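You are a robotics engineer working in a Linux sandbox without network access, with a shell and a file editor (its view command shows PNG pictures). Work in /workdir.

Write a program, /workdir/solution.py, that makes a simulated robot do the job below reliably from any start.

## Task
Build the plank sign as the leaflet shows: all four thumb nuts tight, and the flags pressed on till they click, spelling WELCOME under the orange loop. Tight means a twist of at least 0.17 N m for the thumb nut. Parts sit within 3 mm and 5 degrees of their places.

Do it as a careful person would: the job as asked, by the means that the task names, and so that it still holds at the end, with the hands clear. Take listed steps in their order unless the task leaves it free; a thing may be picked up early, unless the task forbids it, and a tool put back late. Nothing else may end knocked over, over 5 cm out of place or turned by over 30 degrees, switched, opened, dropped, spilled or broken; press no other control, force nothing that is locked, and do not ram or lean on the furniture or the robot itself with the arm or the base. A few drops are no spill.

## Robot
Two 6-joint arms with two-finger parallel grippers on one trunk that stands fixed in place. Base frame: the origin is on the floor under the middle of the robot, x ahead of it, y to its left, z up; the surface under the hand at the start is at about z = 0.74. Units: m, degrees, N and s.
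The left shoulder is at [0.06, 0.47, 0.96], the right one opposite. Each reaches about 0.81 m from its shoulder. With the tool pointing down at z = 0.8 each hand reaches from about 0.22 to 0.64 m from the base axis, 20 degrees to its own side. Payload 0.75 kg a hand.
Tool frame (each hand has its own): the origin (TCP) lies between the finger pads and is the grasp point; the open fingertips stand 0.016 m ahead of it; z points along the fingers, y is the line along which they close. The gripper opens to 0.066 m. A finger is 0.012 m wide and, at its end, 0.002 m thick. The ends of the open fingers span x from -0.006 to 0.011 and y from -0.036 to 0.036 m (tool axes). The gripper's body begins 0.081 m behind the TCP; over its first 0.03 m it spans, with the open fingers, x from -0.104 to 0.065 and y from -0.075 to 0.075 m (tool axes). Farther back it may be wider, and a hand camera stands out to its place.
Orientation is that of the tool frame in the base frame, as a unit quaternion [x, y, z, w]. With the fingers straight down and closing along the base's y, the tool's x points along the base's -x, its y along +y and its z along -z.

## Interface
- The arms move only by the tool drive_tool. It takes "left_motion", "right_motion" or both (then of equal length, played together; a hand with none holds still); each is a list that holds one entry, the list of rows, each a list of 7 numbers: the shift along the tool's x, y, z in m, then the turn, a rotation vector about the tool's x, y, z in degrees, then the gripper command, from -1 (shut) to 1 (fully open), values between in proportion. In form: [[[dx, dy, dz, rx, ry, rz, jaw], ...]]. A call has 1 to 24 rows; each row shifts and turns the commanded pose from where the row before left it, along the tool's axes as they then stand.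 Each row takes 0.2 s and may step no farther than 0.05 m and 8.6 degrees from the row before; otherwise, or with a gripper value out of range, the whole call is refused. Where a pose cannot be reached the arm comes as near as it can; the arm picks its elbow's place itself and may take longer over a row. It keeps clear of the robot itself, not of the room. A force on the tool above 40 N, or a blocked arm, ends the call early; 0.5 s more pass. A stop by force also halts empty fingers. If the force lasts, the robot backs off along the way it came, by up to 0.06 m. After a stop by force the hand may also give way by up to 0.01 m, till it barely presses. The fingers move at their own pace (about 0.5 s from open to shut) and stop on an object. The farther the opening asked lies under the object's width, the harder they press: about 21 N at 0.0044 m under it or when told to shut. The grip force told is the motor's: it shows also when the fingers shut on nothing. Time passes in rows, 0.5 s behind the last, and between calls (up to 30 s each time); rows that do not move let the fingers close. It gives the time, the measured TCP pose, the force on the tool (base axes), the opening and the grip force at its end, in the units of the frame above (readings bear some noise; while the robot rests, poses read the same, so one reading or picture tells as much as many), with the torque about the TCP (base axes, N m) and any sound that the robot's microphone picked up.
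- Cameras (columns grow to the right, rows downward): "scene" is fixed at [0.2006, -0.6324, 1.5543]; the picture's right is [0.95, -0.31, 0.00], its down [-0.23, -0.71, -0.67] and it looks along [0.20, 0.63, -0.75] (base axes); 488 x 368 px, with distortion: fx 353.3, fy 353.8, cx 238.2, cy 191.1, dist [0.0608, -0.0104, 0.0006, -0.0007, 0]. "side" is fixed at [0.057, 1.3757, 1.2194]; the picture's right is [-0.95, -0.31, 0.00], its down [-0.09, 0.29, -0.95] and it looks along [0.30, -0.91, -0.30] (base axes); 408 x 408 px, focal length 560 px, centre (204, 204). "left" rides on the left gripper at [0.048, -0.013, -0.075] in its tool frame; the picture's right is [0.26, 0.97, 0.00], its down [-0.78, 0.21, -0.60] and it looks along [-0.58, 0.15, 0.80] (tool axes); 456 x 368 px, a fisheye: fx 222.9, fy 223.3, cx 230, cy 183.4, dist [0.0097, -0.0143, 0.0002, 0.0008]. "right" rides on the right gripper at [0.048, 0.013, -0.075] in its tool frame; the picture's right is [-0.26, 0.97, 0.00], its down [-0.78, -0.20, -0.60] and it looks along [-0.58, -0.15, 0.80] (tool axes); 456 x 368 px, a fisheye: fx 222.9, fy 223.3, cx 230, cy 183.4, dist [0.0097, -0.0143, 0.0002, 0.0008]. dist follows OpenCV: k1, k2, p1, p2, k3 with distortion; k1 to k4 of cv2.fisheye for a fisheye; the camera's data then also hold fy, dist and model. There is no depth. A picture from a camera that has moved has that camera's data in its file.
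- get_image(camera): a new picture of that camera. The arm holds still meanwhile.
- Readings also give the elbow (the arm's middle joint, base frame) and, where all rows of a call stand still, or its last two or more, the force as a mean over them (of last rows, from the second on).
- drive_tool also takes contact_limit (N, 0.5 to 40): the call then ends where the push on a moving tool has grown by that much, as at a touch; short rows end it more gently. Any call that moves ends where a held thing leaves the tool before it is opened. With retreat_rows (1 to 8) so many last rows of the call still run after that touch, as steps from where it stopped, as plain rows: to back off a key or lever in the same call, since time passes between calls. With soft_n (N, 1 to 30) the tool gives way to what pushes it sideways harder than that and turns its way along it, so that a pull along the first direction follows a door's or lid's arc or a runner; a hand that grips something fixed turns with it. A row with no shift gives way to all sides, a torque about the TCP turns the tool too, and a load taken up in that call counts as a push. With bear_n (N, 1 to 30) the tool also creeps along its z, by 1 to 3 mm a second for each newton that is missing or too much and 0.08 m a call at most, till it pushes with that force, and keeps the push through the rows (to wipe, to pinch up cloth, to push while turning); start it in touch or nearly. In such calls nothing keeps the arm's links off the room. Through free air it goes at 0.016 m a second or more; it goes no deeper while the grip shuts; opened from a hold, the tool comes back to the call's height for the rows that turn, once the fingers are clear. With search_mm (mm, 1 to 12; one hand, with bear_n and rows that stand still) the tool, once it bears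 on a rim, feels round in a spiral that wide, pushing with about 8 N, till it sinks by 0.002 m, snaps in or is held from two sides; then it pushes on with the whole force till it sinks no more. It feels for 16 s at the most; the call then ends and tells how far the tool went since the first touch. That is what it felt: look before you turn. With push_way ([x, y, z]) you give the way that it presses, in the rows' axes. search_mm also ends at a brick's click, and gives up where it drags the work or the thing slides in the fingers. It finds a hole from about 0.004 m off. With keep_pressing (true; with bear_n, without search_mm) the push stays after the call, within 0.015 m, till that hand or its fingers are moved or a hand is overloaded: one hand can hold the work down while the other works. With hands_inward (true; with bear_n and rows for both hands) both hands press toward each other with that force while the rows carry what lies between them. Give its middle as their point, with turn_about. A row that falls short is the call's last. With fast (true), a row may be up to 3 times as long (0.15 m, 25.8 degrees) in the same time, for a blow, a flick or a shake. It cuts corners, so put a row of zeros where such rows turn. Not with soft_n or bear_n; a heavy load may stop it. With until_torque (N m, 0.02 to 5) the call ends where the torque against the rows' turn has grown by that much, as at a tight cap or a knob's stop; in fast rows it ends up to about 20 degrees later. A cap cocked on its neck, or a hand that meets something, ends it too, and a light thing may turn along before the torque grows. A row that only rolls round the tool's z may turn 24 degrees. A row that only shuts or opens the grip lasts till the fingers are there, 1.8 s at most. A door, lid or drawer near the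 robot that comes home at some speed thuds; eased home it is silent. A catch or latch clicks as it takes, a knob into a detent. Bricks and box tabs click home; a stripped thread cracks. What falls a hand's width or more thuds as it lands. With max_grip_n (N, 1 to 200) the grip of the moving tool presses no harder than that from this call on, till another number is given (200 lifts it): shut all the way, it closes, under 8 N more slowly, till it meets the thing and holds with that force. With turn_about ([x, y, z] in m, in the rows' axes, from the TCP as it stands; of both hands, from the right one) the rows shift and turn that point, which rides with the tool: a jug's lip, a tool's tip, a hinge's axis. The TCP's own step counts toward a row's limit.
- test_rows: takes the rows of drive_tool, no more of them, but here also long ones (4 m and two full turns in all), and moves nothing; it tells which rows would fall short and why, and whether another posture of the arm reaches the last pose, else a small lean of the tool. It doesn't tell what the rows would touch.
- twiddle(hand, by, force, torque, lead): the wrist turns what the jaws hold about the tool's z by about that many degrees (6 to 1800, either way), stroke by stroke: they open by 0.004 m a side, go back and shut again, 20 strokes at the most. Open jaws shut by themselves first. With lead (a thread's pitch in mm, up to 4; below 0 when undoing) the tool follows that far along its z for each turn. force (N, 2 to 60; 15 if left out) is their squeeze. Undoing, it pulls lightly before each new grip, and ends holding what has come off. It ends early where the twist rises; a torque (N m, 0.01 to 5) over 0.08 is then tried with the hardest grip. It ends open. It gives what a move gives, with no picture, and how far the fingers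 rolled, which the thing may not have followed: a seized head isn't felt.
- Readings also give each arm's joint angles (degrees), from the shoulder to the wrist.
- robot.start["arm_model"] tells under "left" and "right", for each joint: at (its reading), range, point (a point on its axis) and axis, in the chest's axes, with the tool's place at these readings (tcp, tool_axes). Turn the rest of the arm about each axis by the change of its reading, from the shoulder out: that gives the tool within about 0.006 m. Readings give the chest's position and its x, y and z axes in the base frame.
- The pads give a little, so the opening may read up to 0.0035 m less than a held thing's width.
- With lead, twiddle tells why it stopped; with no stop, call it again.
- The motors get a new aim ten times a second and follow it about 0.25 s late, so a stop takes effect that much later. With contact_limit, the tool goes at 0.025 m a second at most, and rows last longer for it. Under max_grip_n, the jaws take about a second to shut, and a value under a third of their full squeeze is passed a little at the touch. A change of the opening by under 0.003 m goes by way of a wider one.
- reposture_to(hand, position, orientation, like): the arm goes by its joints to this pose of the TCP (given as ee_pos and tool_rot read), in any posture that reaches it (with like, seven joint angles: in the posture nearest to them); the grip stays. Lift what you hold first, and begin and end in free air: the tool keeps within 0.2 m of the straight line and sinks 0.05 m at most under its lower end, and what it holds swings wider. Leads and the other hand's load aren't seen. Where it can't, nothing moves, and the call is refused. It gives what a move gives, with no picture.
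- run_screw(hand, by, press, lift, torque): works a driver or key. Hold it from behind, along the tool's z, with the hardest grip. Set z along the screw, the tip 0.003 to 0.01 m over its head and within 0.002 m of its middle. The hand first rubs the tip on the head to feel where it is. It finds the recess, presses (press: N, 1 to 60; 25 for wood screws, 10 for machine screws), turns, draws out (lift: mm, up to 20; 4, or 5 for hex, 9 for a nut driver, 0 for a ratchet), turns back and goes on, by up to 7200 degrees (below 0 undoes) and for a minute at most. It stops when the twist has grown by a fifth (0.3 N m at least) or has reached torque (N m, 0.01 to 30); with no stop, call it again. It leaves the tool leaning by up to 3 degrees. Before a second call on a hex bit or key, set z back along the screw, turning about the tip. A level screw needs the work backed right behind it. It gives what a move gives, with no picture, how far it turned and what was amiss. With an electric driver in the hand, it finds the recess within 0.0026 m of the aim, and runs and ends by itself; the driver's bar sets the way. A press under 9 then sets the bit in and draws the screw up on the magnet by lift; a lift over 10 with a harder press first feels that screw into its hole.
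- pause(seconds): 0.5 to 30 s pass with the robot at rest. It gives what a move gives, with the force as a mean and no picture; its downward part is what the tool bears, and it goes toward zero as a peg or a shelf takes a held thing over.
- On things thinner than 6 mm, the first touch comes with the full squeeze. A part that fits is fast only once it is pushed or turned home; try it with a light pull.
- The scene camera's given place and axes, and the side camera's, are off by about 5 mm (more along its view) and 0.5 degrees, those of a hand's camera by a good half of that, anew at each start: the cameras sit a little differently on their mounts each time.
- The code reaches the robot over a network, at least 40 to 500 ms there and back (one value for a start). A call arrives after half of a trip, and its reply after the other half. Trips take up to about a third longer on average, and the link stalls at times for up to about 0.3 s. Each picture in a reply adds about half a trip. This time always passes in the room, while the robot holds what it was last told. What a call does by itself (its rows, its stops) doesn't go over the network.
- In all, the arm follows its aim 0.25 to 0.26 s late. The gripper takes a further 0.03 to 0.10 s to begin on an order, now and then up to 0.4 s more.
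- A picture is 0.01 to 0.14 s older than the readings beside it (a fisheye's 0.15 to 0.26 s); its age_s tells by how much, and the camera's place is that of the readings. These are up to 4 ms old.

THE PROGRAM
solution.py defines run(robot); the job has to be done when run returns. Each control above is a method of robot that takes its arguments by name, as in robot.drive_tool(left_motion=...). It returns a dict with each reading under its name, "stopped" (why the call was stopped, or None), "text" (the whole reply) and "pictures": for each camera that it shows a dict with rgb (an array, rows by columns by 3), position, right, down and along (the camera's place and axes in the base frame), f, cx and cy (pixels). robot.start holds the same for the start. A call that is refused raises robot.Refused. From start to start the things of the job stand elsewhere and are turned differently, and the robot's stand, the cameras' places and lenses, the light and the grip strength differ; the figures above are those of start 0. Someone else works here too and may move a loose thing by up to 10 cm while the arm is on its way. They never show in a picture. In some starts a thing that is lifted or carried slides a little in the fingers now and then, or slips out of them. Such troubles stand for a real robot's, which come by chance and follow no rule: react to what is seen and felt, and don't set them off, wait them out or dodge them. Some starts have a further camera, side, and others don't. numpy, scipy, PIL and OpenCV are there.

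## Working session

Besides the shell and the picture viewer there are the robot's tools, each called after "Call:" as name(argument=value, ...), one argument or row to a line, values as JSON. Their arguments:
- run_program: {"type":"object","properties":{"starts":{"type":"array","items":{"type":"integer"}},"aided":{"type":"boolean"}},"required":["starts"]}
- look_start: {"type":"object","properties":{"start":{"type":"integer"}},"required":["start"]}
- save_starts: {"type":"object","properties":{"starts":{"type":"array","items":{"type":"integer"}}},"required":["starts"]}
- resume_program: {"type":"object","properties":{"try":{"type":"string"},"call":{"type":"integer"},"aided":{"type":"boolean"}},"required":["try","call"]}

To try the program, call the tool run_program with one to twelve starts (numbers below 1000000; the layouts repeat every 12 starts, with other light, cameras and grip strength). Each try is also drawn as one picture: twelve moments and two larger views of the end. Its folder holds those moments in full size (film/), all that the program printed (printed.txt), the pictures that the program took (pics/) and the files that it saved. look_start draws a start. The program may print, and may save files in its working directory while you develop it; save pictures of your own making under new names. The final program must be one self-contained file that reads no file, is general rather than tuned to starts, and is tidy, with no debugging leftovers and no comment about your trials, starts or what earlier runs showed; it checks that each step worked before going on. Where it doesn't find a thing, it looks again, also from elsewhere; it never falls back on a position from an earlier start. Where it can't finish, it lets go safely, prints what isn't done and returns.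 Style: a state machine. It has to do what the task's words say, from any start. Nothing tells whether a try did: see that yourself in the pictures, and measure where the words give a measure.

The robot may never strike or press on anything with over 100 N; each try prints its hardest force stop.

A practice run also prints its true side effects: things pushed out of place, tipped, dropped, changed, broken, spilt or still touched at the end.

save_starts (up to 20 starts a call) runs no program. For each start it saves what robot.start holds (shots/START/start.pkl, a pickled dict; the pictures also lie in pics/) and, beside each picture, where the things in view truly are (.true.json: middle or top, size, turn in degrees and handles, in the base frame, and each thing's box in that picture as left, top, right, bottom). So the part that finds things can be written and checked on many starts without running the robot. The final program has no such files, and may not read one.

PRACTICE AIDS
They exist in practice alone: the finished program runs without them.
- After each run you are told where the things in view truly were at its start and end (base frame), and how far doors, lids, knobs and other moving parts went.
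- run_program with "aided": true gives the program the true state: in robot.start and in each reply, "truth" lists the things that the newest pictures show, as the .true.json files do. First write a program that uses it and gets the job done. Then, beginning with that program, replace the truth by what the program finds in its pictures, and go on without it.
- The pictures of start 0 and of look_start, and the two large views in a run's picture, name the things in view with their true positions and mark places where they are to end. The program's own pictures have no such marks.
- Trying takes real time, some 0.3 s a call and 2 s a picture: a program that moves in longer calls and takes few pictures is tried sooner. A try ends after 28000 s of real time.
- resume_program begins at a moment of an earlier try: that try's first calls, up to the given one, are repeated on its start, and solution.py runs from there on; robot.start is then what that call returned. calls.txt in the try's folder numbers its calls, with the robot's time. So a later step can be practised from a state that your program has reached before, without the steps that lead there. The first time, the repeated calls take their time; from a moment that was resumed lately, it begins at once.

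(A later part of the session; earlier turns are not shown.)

```bash
cd /workdir && cat src/arm.py src/calib.py
```

```text
FRICTION = np.radians([0.07, 0.78, 0.33, 0.06, 0.1, 0.04])
TRIM = 0.5 * DEG
ROLL_STIFFNESS = 0.047 / DEG
LOOSE = (1.5, 1.5, 1.5, 0.5, 0.5, 0.5)
WRIST, OPENING, TIP = 0.2, 66 * MM, 16 * MM
NEAREST, REACH = 0.24, 0.575
CLEAR = TABLE + 0.058
FLIP = down((0, 0, 0))
HAND_BODIES = [(Shape(box(34, 76), 0.040), 0.004, -0.024), (Shape(box(56, 124), 0.056), 0.0, -0.080),
               (Shape(box(190, 150), 0.080), -0.03, -0.155)]


class Trouble(Exception):
    """A step did not go as it should."""


class Arm:
    """One arm. Poses are those that the tool truly has, as far as the calibration knows."""

    def __init__(self, robot, side):
        self.robot, self.side = robot, side
        self.outward = 1 if side == 'left' else -1
        self.chain = Chain(robot.start['arm_model'][side], np.array(robot.start['chest position']))
        self.shoulder = self.chain.point[1]
        self.clockwise = np.sign(self.chain.axis[5] @ self.chain.home[:3, 2])
        self.nominal_mount = inv(self.chain.home) @ View(robot.start['pictures'][side]).T
        self.mount = self.nominal_mount.copy()
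        self.errors = np.zeros(12)
        self.jaw, self.held, self.wood, self.clicks = 1.0, None, np.zeros(2), 0
        self.bodies = [Thing('hand', shape, pose(FLIP[:3, :3], (x, 0, z)), self) for shape, x, z in HAND_BODIES]
        self.read(robot.start)
        self.halted()

    def read(self, reply):
        self.reply = reply
        self.reading = pose(Rot.from_quat(reply[self.side + '_tool_rot']).as_matrix(), reply[self.side + '_ee_pos'])
        rough = np.radians(np.array(reply[self.side + '_joint angles'])[self.chain.used])
        self.joints = self.exact_joints(self.reading, rough)
        self.width = reply[self.side + '_width']
        self.force = np.array(reply[self.side + '_contact_force'])

    def exact_joints(self, reading, rough):
        joints = self.chain.inverse(reading, rough)
        return rough if joints is None or np.abs(joints - rough).max() > 3 * DEG else joints

    def halted(self):
        self.command, self.lead = self.joints.copy(), np.zeros(6)
        self.resume()

    def resume(self, trimmed=False):
        """Takes the present place as the beginning of the next move; trimmed, the aim keeps its offset from it."""
        self.goal = self.joints.copy()
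        self.trim = np.clip(self.command - self.joints - self.lead, -TRIM, TRIM) * trimmed

    def forward(self, joints):
        """The true pose at these joint readings, and how it changes with the twelve calibration errors."""
        T, J = self.chain.forward(joints + self.errors[:6])
        lever = np.c_[J, np.eye(6)[:, :3], np.r_[T[:3, :3], np.zeros((3, 3))]]
        T[:3, 3] += lever[:3, 6:] @ self.errors[6:]
        return T, lever

    def inverse(self, T, seed):
        flange = pose(T[:3, :3], T[:3, 3] - self.errors[6:9] - T[:3, :3] @ self.errors[9:])
        joints = self.chain.inverse(flange, seed + self.errors[:6])
        return None if joints is None else joints - self.errors[:6]

    @property
    def tool(self):
        return self.forward(self.joints)[0]

    @property
    def target(self):
        return self.forward(self.goal)[0]

    def seen_in(self, view):
        return view.tool if view is not None and view.arm is self else self.tool

    def stretch(self, T):
        return np.linalg.norm(T[..., :3, 3] - WRIST * T[..., :3, 2] - self.shoulder, axis=-1)

    def swing_and_roll(self, T):
        """About where the first and the last joint stand for poses with the hand about upright."""
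        out, home = T[..., :3, 3] - WRIST * T[..., :3, 2] - self.shoulder, self.chain.home[:3, 3] - self.shoulder
        swing = np.arctan2(out[..., 1], out[..., 0]) - np.arctan2(home[1], home[0])
        roll = (heading(T) - heading(self.chain.home) - swing) * np.sign(self.chain.axis[5, 2])
        return self.chain.at[0] + swing * self.chain.axis[0, 2], wrapped(self.chain.at[5] + roll)

    def posture(self, T):
        """Joint readings for a pose with the hand about upright, or None where the arm does not get there."""
        if not NEAREST < self.stretch(T) < REACH + 0.008:
            return None
        seed = self.chain.at.copy()
        seed[[0, 5]] = self.swing_and_roll(T)
        joints = self.inverse(T, seed)
        if joints is None:
            return None
        joints[5] = wrapped(joints[5])
        room = np.minimum(joints - self.chain.range[:, 0], self.chain.range[:, 1] - joints)
        return joints if room.min() > 4 * DEG and joints[4] > 12 * DEG else None

    def line(self, T, step=0.03, start=None):
        """Joint readings along the straight way to a pose."""
        start = self.goal if start is None else start
        end = self.posture(T)
        if end is None:
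            raise Trouble(f'the {self.side} hand does not reach {T[:3, 3].round(3)}')
        begin = self.forward(start)[0]
        middle = self.forward((start + end) / 2)[0]
        turn = sum(np.linalg.norm(difference(middle, other)[3:]) for other in (begin, T))
        count = int(max(np.linalg.norm(T[:3, 3] - begin[:3, 3]) / step, turn / (6.5 * DEG))) + 1
        path = []
        for share in np.arange(1, count + 1) / count:
            between = start + share * (end - start)
            wanted = pose(self.forward(between)[0][:3, :3], begin[:3, 3] + share * (T[:3, 3] - begin[:3, 3]))
            joints = self.inverse(wanted, between) if self.stretch(wanted) < REACH + 0.012 else None
            path.append(between if joints is None else joints)
        return path

    def rows_to(self, joints, lead):
        command = joints + lead + self.trim
        step = inv(self.chain.forward(self.command)[0]) @ self.chain.forward(command)[0]
        turn = rotvec(step[:3, :3])
        parts = int(max(np.linalg.norm(step[:3, 3]) / 0.049, np.linalg.norm(turn) / (8.5 * DEG))) + 1
        self.goal, self.lead, self.command = joints, lead, command
        return [[*map(float, rotation(-turn * k / parts) @ step[:3, 3] / parts), *map(float, np.degrees(turn) / parts),
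                 self.jaw] for k in range(parts)]

    def still(self, count):
        return [[0.0] * 6 + [self.jaw]] * count

    def follow(self, path):
        """Drives through joint readings; each joint's aim leads it by what its friction holds back."""
        rows = []
        for joints in path:
            self.trim = self.trim * np.exp(-np.abs(joints - self.goal) / (5 * DEG))
            rows += self.rows_to(joints, np.clip(self.lead + 8 * (joints - self.goal), -FRICTION, FRICTION))
        rows += self.still(2)
        for first in range(0, len(rows), 24):
            self.drive(rows[first:first + 24])

    def drive(self, rows, **stop):
        """Sends rows and tells whether they all ran; a stop that was not asked for is trouble."""
        reply = self.robot.drive_tool(**{self.side + '_motion': [rows]}, **stop)
        self.read(reply)
        self.clicks += 'click' in reply['text']
        if not reply['stopped'] and 'out of reach' not in reply['text']:
            return True
        self.halted()
        if not stop:
            raise Trouble(reply['stopped'] or f'the {self.side} hand fell short')
        return False

    def move(self, T, step=0.03):
        self.follow(self.line(T, step))

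    def shift(self, by, step=0.03):
        self.move(pose(None, by) @ self.target, step)

    def way_up(self, height):
        """The way straight up to a height of the TCP; at the end of the reach it draws the hand in a little."""
        here = self.target
        if here[2, 3] > height - 2 * MM:
            return [self.goal]
        above = raised(here, height - here[2, 3])
        inward = lift(unit((self.shoulder - here[:3, 3])[:2]))
        return self.line(pose(None, inward * max(self.stretch(above) - REACH - 5 * MM, 0)) @ above, 0.015)

    def travel(self, T):
        """Goes up, across and down to a pose, so that the fingers and their load pass over all that lies about."""
        load = self.held.shape.height + 0.05 * self.held.shape.radius if self.held else 0
        height = max(CLEAR + TIP + load, T[2, 3])
        path = self.way_up(height)
        path += path[-1:] + self.line(raised(T, height - T[2, 3]), 0.03 if self.held else 0.045, path[-1])
        self.follow(path + path[-1:] + self.line(T, 0.015, path[-1]))

    def park(self):
        home = down((0.3, 0.45 * self.outward, 0.98))
        if np.linalg.norm(home[:3, 3] - self.target[:3, 3]) > 0.02:
            path = self.way_up(CLEAR + 0.05)
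            self.follow(path + self.line(home, 0.045, path[-1]))

    def nudge(self, twist, leeway):
        """A small correction from where the tool stands, by the joints that give it with the least turning."""
        self.resume(True)
        before, J = self.joints, self.forward(self.joints)[1][:, :6] / leeway[:, None]
        change = np.zeros(6)
        for _ in range(3):
            cost = np.where(change * self.lead < 0, 4.0, 1.0) / (0.6 * DEG) ** 2
            change = np.linalg.solve(J.T @ J + np.diag(cost), J.T @ (twist / leeway))
        moving = np.abs(change) > 0.025 * DEG
        limit = np.where(moving, np.sign(change) * FRICTION, self.lead)
        self.drive(self.rows_to(before + change, self.lead + 0.85 * (limit - self.lead)) + self.still(1))
        stuck = moving & ((self.joints - before) * np.sign(change) < 0.4 * np.abs(change))
        self.lead = np.where(stuck, 0.7 * limit, limit)

    def creep(self, T, leeway, tries=8):
        """Takes out what the arm's weight and friction leave of the way to a pose."""
        leeway = np.array(leeway) * UNITS
        for n in range(tries):
            miss = difference(T, self.tool)
            if (np.abs(miss) < leeway * (1 + 0.15 * n)).all():
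                break
            self.nudge(miss, leeway)
        self.resume(True)

    def settle(self, T, leeway=LOOSE, step=0.01):
        self.move(T, step)
        self.creep(T, leeway)

    def wiggle(self, depth, radius, yaw, rounds):
        """Sinks by a depth while the tool sweeps to and fro; ends early where it comes to bear on something."""
        start, rows, unloaded = self.target @ pose(None, (0, 0, -WRIST)), 22 * rounds, self.force[2]
        for first in range(1, rows, 22):
            path = [self.goal]
            for k in range(first, first + 22):
                phase, swell = 2 * np.pi * k / 12, min(1, (rows - k) / 3)
                lean = radius / (WRIST + TIP) * np.sin(phase) * np.array([np.cos(0.22 * phase), np.sin(0.22 * phase), 0])
                turn = rotation(swell * (lean + UP * yaw * k / rows * np.sin(1.37 * phase)))
                joints = self.inverse(raised(start, -depth * k / rows) @ pose(turn, turn[:, 2] * WRIST), path[-1])
                path.append(path[-1] if joints is None else joints)
            self.follow(path[1:])
            if self.force[2] - unloaded > 8:
                break

    def bear_down(self, force, farthest):
        """Presses down step by step till something clicks or the force is reached, then eases off."""
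        clicks = self.clicks
        for _ in range(int(farthest / (2.5 * MM))):
            self.shift(-2.5 * MM * UP, 1 * MM)
            if self.clicks > clicks or self.force[2] > force:
                break
        self.ease()

    def ease(self):
        self.resume()
        self.lead = np.zeros(6)
        self.follow([self.goal])

    @property
    def rolled(self):
        """The last joint's command, counted clockwise for a hand that points down."""
        return self.command[5] * self.clockwise

    @property
    def twist(self):
        """The torque about the tool's axis, from how far the last joint trails its command."""
        return (self.command[5] - self.joints[5]) * self.clockwise * ROLL_STIFFNESS

    def roll_to(self, angle, step=23.5 * DEG, **stop):
        turn = angle - self.rolled
        count = int(abs(turn) / step) + 1
        self.goal, self.command = (np.r_[joints[:5], angle * self.clockwise] for joints in (self.goal, self.command))
        self.lead[5] = self.trim[5] = 0
        return self.drive([[0.0] * 5 + [float(turn / count / DEG), self.jaw]] * count + self.still(2), **stop)

    def aim_jaws(self, width):
        self.jaw = float(np.clip(2 * width / OPENING - 1, -1, 1))

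    def grip(self, width):
        self.aim_jaws(width)
        self.drive(self.still(1))

    def picture(self):
        view = View(self.robot.get_image(camera=self.side)['pictures'][self.side], self)
        self.joints = view.joints
        return view
CALIBRATION = np.r_[[3 * DEG] * 6, [3 * MM] * 3, [1 * MM] * 3]
WANDER = np.array([0.7 * MM] * 3 + [0.15 * DEG] * 3)


class Grid:
    """A bird's-eye raster over a part of the table; its rows run along x and its columns along y."""

    def __init__(self, low, high, cell):
        self.low, self.cell = np.array(low, float), cell
        self.size = tuple(np.ceil((np.array(high) - self.low) / cell).astype(int))
        self.places = self.low + cell * np.moveaxis(np.indices(self.size), 0, -1)

    def cells(self, places):
        return (np.asarray(places)[..., :2] - self.low) / self.cell

    def lookup(self, image, places):
        return sample(image, self.cells(places)[..., ::-1].reshape(-1, places.shape[-2], 2)).reshape(places.shape[:-1])

    def flatten(self, view, height):
        """The picture as it lies on a level plane, and how many of its pixels fall on a square millimetre there."""
        X = apply(inv(view.T), lift(self.places, height))
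        pixels, distance = view.project(X), np.linalg.norm(X, axis=2)
        detail = (view.f[0] * MM / distance) ** 2 * (view.T[2, 3] - height) / distance
        rim = np.minimum(cv2.distanceTransform((view.clear > 0).astype(np.uint8), cv2.DIST_L2, 3) / 12, 1)
        return sample(view.rgb, pixels), (detail * sample(rim, pixels) * (X[..., 2] > 0)).astype(np.float32)


def on_plane(T, rays, height):
    """Where a camera's rays meet a level plane, and how that place moves with the plane's height."""
    rays = rays @ T[:3, :3].T
    slope = rays[:, :2] / rays[:, 2:]
    return T[:2, 3] + slope * (height - T[2, 3]), slope


def common_spots(views, reach):
    """Patches that two pictures share: for each pair of pictures, their rays to these patches."""
    grid, half, height = Grid((0.2, -0.62), (0.74, 0.72), 1.5 * MM), 12, TABLE + 0.01
    flats, pairs, span = [], [], half + int(reach / grid.cell)
    for view in views:
        image, detail = grid.flatten(view, height)
        whole = cv2.erode((detail > 0.1).astype(np.uint8), np.ones((2 * half + 1,) * 2), borderValue=0)
        image = np.sqrt(cv2.GaussianBlur(image, (0, 0), 1.0) + 10)
        flats.append((image - cv2.GaussianBlur(image, (0, 0), 8), whole))
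    for view, (image, whole) in zip(views, flats):
        corners = cv2.goodFeaturesToTrack(np.linalg.norm(image, axis=2), 30, 0.02, 14, mask=whole, blockSize=9)
        corners = np.zeros((0, 2), int) if corners is None else corners[:, 0, ::-1].astype(int)
        for other, (second, usable) in zip(views, flats):
            found = []
            for row, column in corners[usable[tuple(corners.T)] > 0] if other is not view else ():
                top, left = max(row - span, 0), max(column - span, 0)
                patch = image[row - half:row + half + 1, column - half:column + half + 1]
                fit = cv2.matchTemplate(second[top:row + span + 1, left:column + span + 1], patch, cv2.TM_CCOEFF_NORMED)
                _, best, _, at = cv2.minMaxLoc(fit)
                place = top + at[1] + half, left + at[0] + half
                if best > 0.75 and usable[place] and cv2.circle(fit, at, 6, 0, -1).max() < best - 0.08:
                    found.append([(row, column), place])
            if found:
                points = lift(grid.low + grid.cell * np.array(found), height)
                pairs.append([(v, apply(inv(v.T), points[:, k])) for k, v in enumerate((view, other))])
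    return pairs


def align_pictures(arms, views):
    """A first calibration of the arms: the errors with which the overlapping pictures agree."""
    spread = np.tile(CALIBRATION, len(arms))

    def misses(scaled, pairs, doubt):
        for arm, errors in zip(arms, np.split(scaled * spread, len(arms))):
            arm.errors = errors
        for view in views:
            view.reckon()
        rows = []
        for pair in pairs:
            (a, slope_a), (b, slope_b) = (on_plane(view.T, rays, TABLE + 0.01) for view, rays in pair)
            parallax = (slope_a - slope_b) * 8 * MM / doubt
            size = np.sqrt(1 + (parallax ** 2).sum(1, keepdims=True))
            miss = (a - b) / doubt
            rows.append(miss - parallax * (miss * parallax).sum(1, keepdims=True) / (size * (size + 1)))
        return np.vstack(rows)

    scaled = np.zeros(len(spread))
    for reach, doubts in ((0.075, (30, 20, 12, 8, 5, 4, 3)), (0.025, (4, 3, 2, 2))):
        pairs = common_spots(views, reach)
        if not pairs:
            raise Trouble('the pictures of the table have nothing in common')
        for doubt in np.array(doubts) * MM:
            miss = misses(scaled, pairs, doubt)
            J = np.stack([misses(scaled + 0.01 * e, pairs, doubt) - miss for e in np.eye(len(scaled))], -1) / 0.01
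            trust = 1 / (1 + (miss ** 2).sum(1) / 3)
            J, miss = (J * trust[:, None, None]).reshape(-1, len(scaled)), (miss * trust[:, None]).ravel()
            scaled -= np.linalg.solve(J.T @ J + np.eye(len(scaled)), J.T @ miss + scaled)
        misses(scaled, pairs, doubt)
```

```bash
cd /workdir && cat src/find.py src/scene.py
```

```text
from scipy.optimize import linear_sum_assignment

WHOLE_TABLE = (0.19, -0.66), (0.78, 0.76)
OVAL = ring(1.0, 16) * [8.5, 12] + [0, 2.5]
LOOP = ring(1.0, 24)[1:12] * [51 * MM, 39 * MM] + [0, 60 * MM]
STROKES = {'W': [(-10, 14), (-5, -9), (0, 8), (5, -9), (10, 14)], 'L': [(-7, 14), (-7, -9), (8, -9)],
           'E': [(8, 14), (-7, 14), (-7, 2.5), (6, 2.5), (-7, 2.5), (-7, -9), (8, -9)],
           'C': OVAL[2:15], 'O': np.r_[OVAL, OVAL[:1]], 'M': [(-9, -9), (-9, 14), (0, -3), (9, 14), (9, -9)]}
TINTS = {'purple plank': (0.14, 0.94), 'black plank': (-0.17, 0.33), 'green plank': (-0.47, -0.42),
         'strap': (0.38, -0.31), 'tray': (-0.2, 0.35), 'board': (0.06, -0.06),
         'W': (0.41, -0.4), 'E': (-0.13, 0.16), 'L': (0.21, 0.99), 'C': (-0.47, -0.52), 'O': (0, -0.64), 'M': (0.42, 0.64)}


def mean_over(weights):
    return weights / weights.sum()


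def gap_to_line(points, line):
    line = np.asarray(line, float)
    a, along = line[:-1], np.diff(line, axis=0)
    offset = points[..., None, :2] - a
    share = np.clip((offset * along).sum(-1) / (along ** 2).sum(-1), 0, 1)
    return np.linalg.norm(offset - share[..., None] * along, axis=-1).min(-1)


def table_tint(views):
    grid = Grid((0.27, -0.5), (0.65, 0.6), 5 * MM)
    flats = [grid.flatten(view, TABLE) for view in views]
    return np.median([np.median(tint(image[detail > 0.1]), axis=0) for image, detail in flats], axis=0)


class Mosaic:
    """What several pictures show at a given height over the table: tint against the table's, dark spots and edges."""

    grid = Grid(*WHOLE_TABLE, 1.6 * MM)

    def __init__(self, views, height):
        self.height = np.broadcast_to(height, self.grid.size)
        layers, total = 0, 1e-9
        for view in views:
            image, detail = self.grid.flatten(view, height)
            image = cv2.GaussianBlur(image, (0, 0), 0.6)
            a, b = (cv2.Sobel(np.sqrt(image + 10), -1, *order, scale=1 / 8) for order in ((0, 1), (1, 0)))
            strength = (a * a + b * b).sum(2) + 0.05
            light = np.log(image.mean(2) + 10)
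            dark = cv2.GaussianBlur(light, (0, 0), 3) - light
            share = cv2.erode(detail, np.ones((3, 3))) ** 2
            layers = layers + share[..., None] * np.dstack([
                tint(image) - view.arm.wood, dark, (a * a - b * b).sum(2) / strength, 2 * (a * b).sum(2) / strength])
            total = total + share
        layers = (layers / total[..., None]).astype(np.float32)
        self.tint, self.dark, self.edges = layers[..., :2], layers[..., 2], (layers[..., 3], layers[..., 4])
        self.seen = total > 1e-4

    def like(self, name):
        own = np.array(TINTS[name])
        spread = 0.1 + 0.2 * np.linalg.norm(own)
        return (np.exp(-0.5 * ((self.tint - own) ** 2).sum(2) / spread ** 2) * self.seen).astype(np.float32)

    def scan(self, shape, span, marks, allowed, count):
        """The best places for a shape. marks gives, for points in its frame, pairs of a layer and its weights."""
        cell = self.grid.cell
        half = int((shape.radius + 10 * MM) / cell)
        around = lift(np.moveaxis(np.indices((2 * half + 1,) * 2) - half, 0, -1) * cell)
        step = min(7 * MM / shape.radius, 8 * DEG)
        blur = np.hypot(1.3 * MM, np.linalg.norm(around, axis=2) * step / 3)
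        yaws, scores = np.arange(0, span * DEG, step), []
        for yaw in yaws:
            local = around @ rotation(UP * yaw)
            gaps = local[..., :2] @ shape.normals.T - shape.offsets
            rim = mean_over(np.exp(-0.5 * (gaps.max(2) / blur) ** 2) / blur)
            way = 2 * (np.arctan2(*shape.normals.T[::-1])[gaps.argmax(2)] + yaw)
            terms = [*zip(self.edges, (rim * np.cos(way), rim * np.sin(way))), *marks(local, gaps.max(2))]
            scores.append(sum(cv2.filter2D(layer, -1, weights.astype(np.float32), borderType=cv2.BORDER_CONSTANT)
                              for layer, weights in terms))
        best, found = np.where(allowed, np.max(scores, axis=0), -1), []
        for _ in range(count):
            at = np.unravel_index(best.argmax(), best.shape)
            T = flat(*self.grid.places[at], self.height[at], yaws[np.argmax([score[at] for score in scores])] / DEG)
            found.append((float(best[at]), T))
            best[shape.distance(apply(inv(T), lift(self.grid.places))) < 12 * MM] = -1
        return found

    def painted(self, name, shape, allowed, count=1):
        like = self.like(name)

        def marks(local, gap):
            return [(like, mean_over(gap < -2 * MM) - 0.7 * mean_over((gap > 3 * MM) & (gap < 9 * MM)))]

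        return self.scan(shape, 360 if shape is ARROW else 180, marks, allowed, count)

    def boards(self, allowed):
        wood, red = self.like('board'), np.clip(self.tint[..., 0], -0.1, 0.3)

        def marks(local, gap):
            off = gap_to_line(local, LOOP)
            return [(wood, 0.5 * mean_over(gap < 0)),
                    (red, 3 * (mean_over(off < 2.5 * MM) - mean_over((off > 5 * MM) & (off < 10 * MM) & (gap > 0))))]

        return self.scan(BOARD, 360, marks, allowed, 1)

    def nuts(self, allowed, count):
        def marks(local, gap):
            radius = np.linalg.norm(local, axis=2)
            return [(np.minimum(self.dark, 0.15), 2 * (mean_over(radius < 2.5 * MM) - mean_over(np.abs(gap + 6 * MM) < 2 * MM)))]

        return self.scan(NUT, 1, marks, allowed, count)

    def flags(self, letters, allowed):
        """One place for each of these letters, by outline, colour and strokes."""
        places = self.scan(FLAG, 360, lambda local, gap: [], allowed, len(letters) + 8)
        face = Grid((-13 * MM, -16 * MM), (13 * MM, 18 * MM), 1 * MM).places
        merits = []
        for letter in letters:
            ink = np.exp(-0.5 * (gap_to_line(face / MM, STROKES[letter]) / 1.8) ** 2) * (-1 if letter == 'L' else 1)
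            like, row = self.like(letter), []
            for outline, T in places:
                spots = apply(T, lift(face))
                writing = max(np.corrcoef(ink.ravel(), self.grid.lookup(self.dark, spots + nudge).ravel() + 1e-9 * ink.ravel())[0, 1]
                              for nudge in lift(np.r_[ring(1.5 * MM, 6), [[0, 0]]]))
                row.append(outline + 0.7 * writing + 0.5 * np.percentile(self.grid.lookup(like, spots), 70))
            merits.append(row)
        return [(merits[row][column], places[column][1]) for row, column in zip(*linear_sum_assignment(merits, True))]
TRAY_FLOOR, TRAY_RIM, RAILS = TABLE + 4 * MM, TABLE + 12 * MM, TABLE + 16 * MM
RACK_WIDTH, BACK = 0.255, 0.69
LONG = (PLANK, ARROW, STRAP)
LEAST_SCORE = {PLANK: 0.9, ARROW: 0.95, STRAP: 0.7, NUT: 0.55, FLAG: 1.1}
LEAST_MATCH = 0.6
EXACT, UNSURE, LEANING = (10, 10, 0.3, 0.1, 0.1, 8), (10, 10, 4, 5, 5, 8), (10, 10, 10, 1, 2, 5)
HALF_TURN = flat(0, 0, 0, 180)


class Scene:
    """What is known of the table: the board, the parts on it, the loose parts, the tray and the rack."""

    def __init__(self):
        self.board = self.tray = self.rack = None
        self.mounted, self.loose = [], []

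    @property
    def things(self):
        return [self.board] + self.mounted + self.loose

    def floor(self, places):
        """The height at which a small part rests at these places."""
        height = np.where(self.tray.distance(places) < 0, TRAY_FLOOR, TABLE)
        for thing in [self.board] + [part for part in self.mounted if part.shape in LONG]:
            height = np.where(thing.distance(places) < 1 * MM, np.maximum(height, thing.T[2, 3]), height)
        return height

    def clearance(self, points, part):
        """How far points of a hand that takes this part stay from all else; a gap below them counts for more."""
        above = points[..., 2] + 4 * MM
        room = np.maximum(np.abs(self.tray.distance(points) + 3 * MM) - 3 * MM, above - TRAY_RIM)
        room = np.minimum(room, np.maximum(BACK + 0.5 * (above - TABLE) - points[..., 0], TABLE + 0.05 - above))
        low, high = points.reshape(-1, 3).min(0), points.reshape(-1, 3).max(0)
        for thing in self.things + [self.rack] * (part.shape not in LONG):
            T = thing.T
            if thing is part or np.linalg.norm((T[:3, 3] - T[:3, 3].clip(low, high))[:2]) > thing.shape.radius + 0.02:
                continue
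            local = apply(inv(T), points)
            room = np.minimum(room, np.maximum(thing.shape.distance(local), local[..., 2] + 4 * MM))
            for x, y, height, _ in thing.shape.posts:
                aside = np.hypot(local[..., 0] - x, local[..., 1] - y) - POST
                room = np.minimum(room, np.maximum(aside, local[..., 2] + 4 * MM - height))
        return room

    def find(self, views, names):
        """Looks for the board, the tray and the named parts in pictures of the whole table."""
        high, low = Mosaic(views, RAILS + 6 * MM), Mosaic(views, TABLE + 13 * MM)
        places, self.loose = Mosaic.grid.places, []
        if self.mounted:
            first = self.mounted[0]
            T = high.painted(first.name, first.shape, high.seen)[0][1]
            turned = np.cos(heading(T) - heading(first.T)) < 0
            self.board.lay((T @ HALF_TURN if turned else T) @ inv(first.local))

        def free(long):
            taken = self.loose + [part for part in self.mounted if long or part.shape not in LONG]
            return np.all([low.seen] + [part.distance(places) > -2 * MM * (part.shape in LONG) for part in taken], 0)

        def note(name, found, spread):
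            for score, T in found:
                if score > LEAST_SCORE[SHAPES[name]]:
                    self.loose.append(Thing(name, SHAPES[name], T))
                    self.loose[-1].score = score
                    self.loose[-1].expect(T, spread(self.loose[-1]))

        for name in dict.fromkeys(name for name in names if SHAPES[name] in LONG):
            allowed = np.all([high.seen] + [part.distance(places) > 0 for part in self.mounted if part.name == name], 0)
            note(name, high.painted(name, SHAPES[name], allowed, names.count(name) + 1), lambda part: LEANING)
        if not self.mounted:
            self.board = Thing('board', BOARD, level(low.boards(free(True))[0][1], TABLE + BOARD.height))
        self.board.expect(level(self.board.T, TABLE + BOARD.height), EXACT)
        self.tray = Thing('tray', TRAY, level(low.painted('tray', TRAY, free(True))[0][1], TRAY_RIM))
        self.tray.expect(self.tray.T, (10, 10, 1, 0.1, 0.1, 5))
        relief = Mosaic(views, self.floor(places) + FLAG.height)
        letters = [name for name in names if SHAPES[name] is FLAG]
        for letter, found in zip(letters, relief.flags(letters, free(False))):
            note(letter, [found], self.doubt)
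        nuts = relief.nuts(free(False), names.count('nut') + 1) if 'nut' in names else []
        note('nut', [(score, raised(T, NUT.height - FLAG.height)) for score, T in nuts], self.doubt)

    def doubt(self, part):
        """How well a small part's height is known: well where all of it lies on the table or in the tray."""
        corners = apply(part.T, lift(part.shape.outline))
        sure = np.ptp(self.floor(corners)) < 1 * MM and self.board.distance(corners).min() > 0
        return (EXACT if sure else UNSURE)[:5] + (0.01 if part.shape is NUT else 8,)

    def sift(self, names):
        """Keeps of each kind of part as many as are needed, and only those whose edges were seen."""
        kept = []
        for part in sorted(self.loose, key=lambda part: -part.match - 0.5 * part.score):
            if part.match > LEAST_MATCH and sum(other.name == part.name for other in kept) < names.count(part.name):
                part.lay(part.local)
                kept.append(part)
        self.loose = kept
        self.tray.lay(level(self.tray.T, TRAY_RIM))
        self.rack = self.rack or self.rack_under([part for part in kept if part.shape in LONG and part.T[2, 3] > RAILS])

    @staticmethod
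    def rack_under(parts):
        if not parts:
            raise Trouble('the rack is not to be seen')
        frame = level(max(parts, key=lambda part: part.shape.radius).T, RAILS + 8 * MM)
        corners = np.vstack([apply(inv(frame) @ part.T, lift(part.shape.outline)) for part in parts])[:, :2]
        (length, width), middle = np.ptp(corners, axis=0), (corners.min(0) + corners.max(0)) / 2
        shape = Shape(box(length / MM + 10, (width + 2 * max(RACK_WIDTH - width, 0.012)) / MM), 24 * MM)
        return Thing('rack', shape, frame @ flat(*middle, 0))

    def is_threaded(self, part, seat, posts):
        """Whether a part that was found loose lies on the posts of this seat."""
        off = difference(inv(self.board.T) @ part.T, seat)
        turn = {NUT: 0, PLANK: 2, STRAP: 2}.get(part.shape, 1)
        return np.linalg.norm(off[:2]) < 3 * MM and off[2] < posts - 1 * MM and abs(wrapped(turn * off[5])) < 6 * DEG

    def mount(self, part, seat, spread):
        part.parent, part.mounted = self.board, True
        part.expect(seat, spread)
        self.loose.remove(part)
        self.mounted.append(part)
```

```bash
cd /workdir && cat src/plan.py src/drag.py
```

```text
from collections import namedtuple

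PAD, HOVER = 3.5 * MM, 0.045
TILTS = (0, 8, -8, 16, -16, 24, -24, 31, -31, 37, 43, 48)
FINGER_POINTS = np.vstack([FINGER_HULLS[0][:4] + share * (FINGER_HULLS[0][[4, 6, 5, 7]] - FINGER_HULLS[0][:4])
                           for share in (-0.015, 0.12, 0.3, 0.6, 1)])
BODY_POINTS = np.array([(x, y, z) for x, z in ((-125, -105), (-104, -81), (65, -81)) for y in (-75, -37, 0, 37, 75)]
                       + [(60, y, -66) for y in (-28, 0, 28)]) * MM
RELAY_COST = 4.0

Grasp = namedtuple('Grasp', 'T width opening depth')
Transfer = namedtuple('Transfer', 'cost arm part grasp place mounts')


def hand_points(width, opening):
    finger = np.vstack([FINGER_POINTS + [0, opening / 2, 0], FINGER_POINTS[:4] + [0, width / 2, 0]])
    return np.vstack([finger, finger * [1, -1, 1], BODY_POINTS])


def fingertips_at(point, yaw, tilt, pad=PAD):
    return down(point, yaw, tilt) @ pose(None, (-pad, 0, -TIP))


class Grasps:
    """The ways to take a shape from above, as poses of the tool in its frame, and what speaks against each."""

    def __init__(self, shape, yaws, depth, mounting_yaws, mounting_tilt, pad=PAD):
        self.all, taking, mounting = [], [], []
        for yaw in yaws:
            closing = flat(0, 0, 0, yaw)[:2, 1]
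            extent = shape.outline @ closing
            middle = closing * (extent.max() + extent.min()) / 2
            for room, deep, cost in ((16 * MM, depth, 0), (9 * MM, depth, 1.5), (12 * MM, min(depth, 4 * MM), 6)):
                for tilt in TILTS:
                    T = fingertips_at(lift(middle, 5 * MM * abs(np.sin(tilt * DEG)) - deep), yaw, tilt,
                                      PAD if tilt else pad)
                    self.all.append(Grasp(T, np.ptp(extent), min(np.ptp(extent) + room, OPENING), deep))
                    taking.append(cost + (tilt / 20) ** 2)
                    fit = yaw in mounting_yaws and abs(tilt) <= mounting_tilt and deep == depth
                    mounting.append((tilt / 10) ** 2 if fit else np.inf)
        self.taking, self.mounting = np.array(taking), np.array(mounting)
        self.T = np.array([grasp.T for grasp in self.all])
        self.points = np.array([apply(grasp.T, hand_points(grasp.width, grasp.opening)) for grasp in self.all])


AROUND = range(0, 360, 45)
GRASPS = {PLANK: Grasps(PLANK, (0, 180), 5 * MM, (0, 180), 16), ARROW: Grasps(ARROW, (0, 180), 5 * MM, (0, 180), 16),
          STRAP: Grasps(STRAP, (0, 180), 4.3 * MM, (0, 180), 16), NUT: Grasps(NUT, AROUND, 9 * MM, AROUND, 0, 0.5 * MM),
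          FLAG: Grasps(FLAG, (0, 90, 180, 270), 8 * MM, (0, 180), 16)}
ALIKE_TURNS = {PLANK: (0, 180), ARROW: (0,), STRAP: (0, 180), NUT: AROUND, FLAG: (0,)}
DROPS = {PLANK: 7.5 * MM, ARROW: 7.5 * MM, STRAP: 1 * MM, NUT: 6 * MM, FLAG: 0}


class Planner:
    """Chooses the hand and the grasp for a part, and where to lay it down on the way if no one grasp will do."""

    def __init__(self, scene, arms):
        self.scene, self.arms = scene, arms

    def effort(self, arm, part, T, wanted):
        """The cost of each wanted grasp on a part at this pose: infinite where it is out of reach or has no room."""
        grasps = GRASPS[part.shape]
        tools = T @ grasps.T
        near, far = arm.stretch(tools), arm.stretch(raised(tools, HOVER))
        roll = np.abs(arm.swing_and_roll(tools)[1])
        usable = np.isfinite(wanted) & (near > NEAREST + 0.01) & (far < REACH + 0.002) & (roll < 164 * DEG)
        cost = np.where(usable, (np.maximum(far - 0.55, 0) / 0.02) ** 2 + 0.3 * (roll / np.pi) ** 2, np.inf)
        if usable.any():
            room = self.scene.clearance(apply(T, grasps.points[usable]), part).min(1)
            cost[usable] += np.where(room > -2 * MM, (np.maximum(5 * MM - room, 0) / (1.5 * MM)) ** 2, np.inf)
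        return cost

    def taking(self, arm, part, T):
        return GRASPS[part.shape].taking + self.effort(arm, part, level(T), GRASPS[part.shape].taking)

    def mounting(self, arm, part, seat):
        """For each grasp the cost of mounting the part with it, and the pose that the part then has on the board."""
        grasps, board = GRASPS[part.shape], level(self.scene.board.T)
        seats, costs = [seat @ flat(0, 0, 0, turn) for turn in ALIKE_TURNS[part.shape]], []
        for turned in seats:
            T = raised(board @ turned, DROPS[part.shape])
            cost = grasps.mounting + self.effort(arm, part, T, grasps.mounting)
            to_camera = (T @ grasps.T)[:, :3, 0]
            if part.shape in (PLANK, ARROW):
                costs.append(np.where(to_camera[:, 1] * arm.outward < 0, cost, np.inf))
            else:
                costs.append(cost + 0.7 * (1 + to_camera @ unit(T[:3, 3] - board[:3, 3])))
        return np.min(costs, axis=0), [seats[k] for k in np.argmin(costs, axis=0)]

    @staticmethod
    def best(transfers):
        """The cheapest transfer for which the arm has the postures."""
        for transfer in sorted(transfers, key=lambda transfer: transfer.cost):
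            cost, arm, part, grasp, place, _ = transfer
            if np.isfinite(cost) and all(arm.posture(raised(T, height) @ grasp.T) is not None
                                         for T in (level(part.T), place) for height in (0, HOVER)):
                return transfer

    def on_seat(self, part, seat):
        """The hand and the grasp with which to go on with a part that lies on its seat already."""
        options = []
        for arm in self.arms:
            costs, seats = self.mounting(arm, part, seat)
            place = self.scene.board.T @ seats[costs.argmin()]
            options.append(Transfer(costs.min(), arm, part, GRASPS[part.shape].all[costs.argmin()], place, True))
        return min(options, key=lambda transfer: transfer.cost)

    def to_seat(self, parts, seat):
        """The next transfer that brings one of these parts to its seat."""
        direct, mounting = [], {arm: self.mounting(arm, parts[0], seat) for arm in self.arms}
        if not any(np.isfinite(costs).any() for costs, _ in mounting.values()):
            return None
        for part in parts:
            for arm, (costs, seats) in mounting.items():
                direct += [Transfer(cost, arm, part, grasp, self.scene.board.T @ turned, True) for cost, grasp, turned
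                           in zip(costs + self.taking(arm, part, part.T), GRASPS[part.shape].all, seats)]
        direct = self.best(direct)
        if direct and direct.cost < RELAY_COST + 2:
            return direct

        def onward(part, T):
            rest = min((costs + GRASPS[part.shape].taking + self.effort(arm, part, T, costs)).min()
                       for arm, (costs, _) in mounting.items())
            return min(rest, 30 + 30 * np.hypot(T[0, 3] - 0.33, T[1, 3]))

        part = min(parts, key=lambda part: min(self.taking(arm, part, part.T).min() for arm in self.arms))
        return self.best([transfer for transfer in (direct, self.aside(part, onward)) if transfer])

    def spots(self, part, shunned):
        """Free poses for a part: on the table, in the tray and on the outer planks of the sign."""
        scene, shape = self.scene, part.shape
        front = min(apply(thing.T, lift(thing.shape.outline))[:, 0].min() for thing in (scene.tray, scene.rack)) - 0.025
        sides = apply(scene.tray.T, lift(TRAY.outline))[:, 1].min(), scene.rack.T[1, 3]
        places = Grid((front, sides[0]), (0.58, sides[1]), 0.02).places.reshape(-1, 2)
        bearing = [other for other in scene.mounted if other.shape is PLANK]
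        places = np.vstack([places] + [apply(plank.T, [(x, 0, 0) for x in np.arange(-5, 6) * 0.02])[:, :2]
                                       for plank in bearing])
        poses = np.array([flat(*place, z + shape.height, heading(scene.board.T) / DEG + yaw)
                          for place, z in zip(places, scene.floor(places)) for yaw in AROUND])
        rim = np.vstack([shape.outline + share * shape.sides for share in np.arange(0, 1, 0.02 / shape.lengths.max())])
        rim = lift(rim) @ poses[:, :3, :3].transpose(0, 2, 1) + poses[:, None, :3, 3]
        core = poses[:, None, :3, 3] + 0.8 * (rim - poses[:, None, :3, 3])
        free = (np.ptp(scene.floor(core), axis=1) < 1 * MM) & (rim[..., 0].min(1) > front)
        free &= scene.clearance(rim - UP * (shape.height - 6 * MM), part).min(1) > 7 * MM
        free &= (scene.rack.distance(rim).min(1) > 0.01) & (np.linalg.norm((poses - part.T)[:, :2, 3], axis=1) > 0.01)
        on_plank = np.any([plank.distance(poses[:, :3, 3]) < -0.017 for plank in bearing] + [free & False], axis=0)
        free &= on_plank | (scene.board.distance(rim).min(1) > 0.015)
        for thing in shunned:
            free &= thing.distance(rim).min(1) > 0.035
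        return poses[free]

    def aside(self, part, onward=None, shunned=()):
        """A transfer to a free spot; onward gives what the rest of the way costs from a pose."""
        grasps, poses, transfers = GRASPS[part.shape], self.spots(part, shunned), []
        if not len(poses):
            return None
        places = poses[:, :2, 3]
        near_part = np.linalg.norm(places - part.T[:2, 3], axis=1)
        shared = np.max([np.linalg.norm(places - arm.shoulder[:2], axis=1) for arm in self.arms], axis=0)
        handy = np.min([np.linalg.norm(places - arm.shoulder[:2], axis=1) for arm in self.arms], axis=0)
        chosen = np.r_[np.argsort(near_part + 3 * np.abs(handy - handy.clip(0.32, 0.5)))[:100], np.argsort(shared)[:200]]
        taking = {arm: self.taking(arm, part, part.T) for arm in self.arms}
        for k in np.unique(chosen):
            T, rest = poses[k], None
            for arm, costs in taking.items():
                costs = costs + self.effort(arm, part, T, np.where(costs < costs.min() + 8, 0, np.inf))
                if np.isfinite(costs).any():
                    rest = rest or RELAY_COST + 2 * near_part[k] + (
                        onward(part, T) if onward else min(self.taking(other, part, T).min() for other in self.arms))
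                    transfers.append(Transfer(costs.min() + rest, arm, part, grasps.all[costs.argmin()], T, False))
        return self.best(transfers)
BENCH = 0.36
GYRATION = 0.14
BOARD_RIM = np.array([(x, y) for x in np.linspace(-0.158, 0.158, 9) for y in (-0.063, 0.063)]
                     + [(x, y) for x in (-0.158, 0.158) for y in (-0.03, 0, 0.03)])

Pull = namedtuple('Pull', 'arm stud grasp path swept')


def turned_by(states, points):
    """Points of the board on the table; a state of the board is its x, y and turn."""
    cos, sin = np.cos(states[..., 2]), np.sin(states[..., 2])
    x, y = points[..., 0], points[..., 1]
    return states[..., :2] + np.stack([cos * x - sin * y, sin * x + cos * y], -1)


def trail(states, studs, targets, steps=12):
    """The states that the board goes through while one of its studs is drawn straight to a place."""
    path = [states]
    for left in range(steps, 0, -1):
        at = turned_by(path[-1], studs)
        step, around = (targets - at) / left, (at - path[-1][:, :2])[:, ::-1] * [-1, 1]
        turn = (around * step).sum(1, keepdims=True) / (GYRATION ** 2 + (around ** 2).sum(1, keepdims=True))
        path.append(path[-1] + np.c_[step - around * turn, turn])


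class Bench:
    """The place between the tray and the rack where the hands reach all of the board, and the way there."""

    def __init__(self, scene, arms):
        self.scene, self.arms = scene, arms
        self.state = np.r_[scene.board.T[:2, 3], heading(scene.board.T)]
        options = np.array([(BENCH, y, np.pi / 2) for y in np.arange(-0.15, 0.35, 0.005)])
        self.goal = options[(np.minimum(self.room(options, 0.018), 0.025) - 0.05 * np.abs(options[:, 1] - 0.04)).argmax()]
        self.astray = self.miss(self.state)

    def room(self, states, by_rack=0.0):
        rim = turned_by(states[..., None, :], BOARD_RIM)
        return np.minimum(self.scene.tray.distance(rim), self.scene.rack.distance(rim) - by_rack).min(-1)

    def miss(self, states):
        """How far the board's ends lie from their places, whichever way round it lies."""
        ends = np.array([(END, 0), (-END, 0)])
        now, goal = turned_by(states[..., None, :], ends), turned_by(self.goal, ends)
        return np.min([np.linalg.norm(now - goal[::way], axis=-1).max(-1) for way in (1, -1)], axis=0)

    def in_the_way(self, path):
        """Which of the loose small parts the board comes near on each of these paths."""
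        parts = [part for part in self.scene.loose if part.shape not in LONG]
        offsets = np.array([part.T[:2, 3] for part in parts]).reshape(-1, 2) - path[..., None, :2]
        local = turned_by((path * [0, 0, -1])[..., None, :], offsets)
        loop = np.linalg.norm(local - [0, 0.05], axis=-1) - 0.04
        gap = np.minimum(BOARD.distance(local), loop).min(0) - [part.shape.radius for part in parts]
        return parts, gap < 0.014

    def plan(self, count=6000):
        """The first of the best few pulls, found by trying many."""
        random, goal_studs = np.random.default_rng(0), turned_by(self.goal, np.array(STUDS))
        room = min(self.room(self.state), 0.015)
        reach = max(turned_by(self.state, BOARD_RIM)[:, 0].max(), BACK - 0.03)
        beam, plans = [(self.state, 0.0, self.in_the_way(self.state[None])[1] & False, [])], []
        for _ in range(3):
            parents = random.integers(len(beam), size=count)
            states, spent, met = (np.array([entry[k] for entry in beam])[parents] for k in range(3))
            studs, hands = np.array(STUDS)[random.integers(4, size=count)], random.integers(2, size=count)
            tilts = random.choice([0, 0, 0, 12, 24, 34], count)
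            scatter = random.choice([0.003, 0.015, 0.04, 0.08], (count, 1)) * random.normal(size=(count, 2))
            path = trail(states, studs, goal_studs[random.integers(4, size=count)] + scatter)
            turn, held = path[..., 2] - states[:, 2], turned_by(path, studs)
            out = held - np.array([arm.shoulder[:2] for arm in self.arms])[hands]
            lean = np.arctan2(out[0, :, 1], out[0, :, 0]) + turn
            wrist = out - ((WRIST + TIP) * np.sin(tilts * DEG))[:, None] * np.stack([np.cos(lean), np.sin(lean)], -1)
            depth = turned_by(path[..., None, :], BOARD.outline)[..., 0]
            excess = [np.linalg.norm(wrist, axis=2) - REACH + 0.015, room - self.room(path), depth.max(2) - reach,
                      0.235 - depth.min(2), 0.33 - path[..., 0], 0.1 * (np.abs(turn) - 100 * DEG)]
            spent = spent + 1 + 3 * np.linalg.norm(held[-1] - held[0], axis=1) + (tilts / 25) ** 2
            spent += sum(np.maximum(each, 0).max(0) for each in excess) / (2 * MM)
            met = met | self.in_the_way(path)[1]
            cost, miss = spent + 0.7 * met.sum(1), self.miss(path[-1])

            def entry(k):
                pull = self.arms[hands[k]], studs[k], lean[0, k], tilts[k], path[:, k]
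                return path[-1, k], spent[k], met[k], beam[parents[k]][3] + [pull]

            final = cost + np.maximum(miss - 6 * MM, 0) / (4 * MM)
            plans.append((final.min(), entry(final.argmin())[3]))
            beam = [entry(k) for k in np.argsort(cost + miss / 0.03)[:150]]
        pulls = min(plans, key=lambda plan: plan[0])[1]
        arm, stud, lean, tilt, path = pulls[0]
        covered = [part for part in self.scene.mounted if part.distance(apply(self.scene.board.T, lift(stud))) < 0]
        nut = any(part.shape is NUT for part in covered)
        tips = max([9 * MM] + [part.local[2, 3] + 3 * MM for part in covered if part.shape in LONG])
        T = fingertips_at(lift(stud, tips), (lean - self.state[2]) / DEG, tilt)
        grasp = Grasp(T, 2 * (NUT.radius if nut else POST), 0.042 if nut else 0.032, 26 * MM - tips)
        return Pull(arm, stud, grasp, path, np.vstack([pull[4] for pull in pulls]))
```

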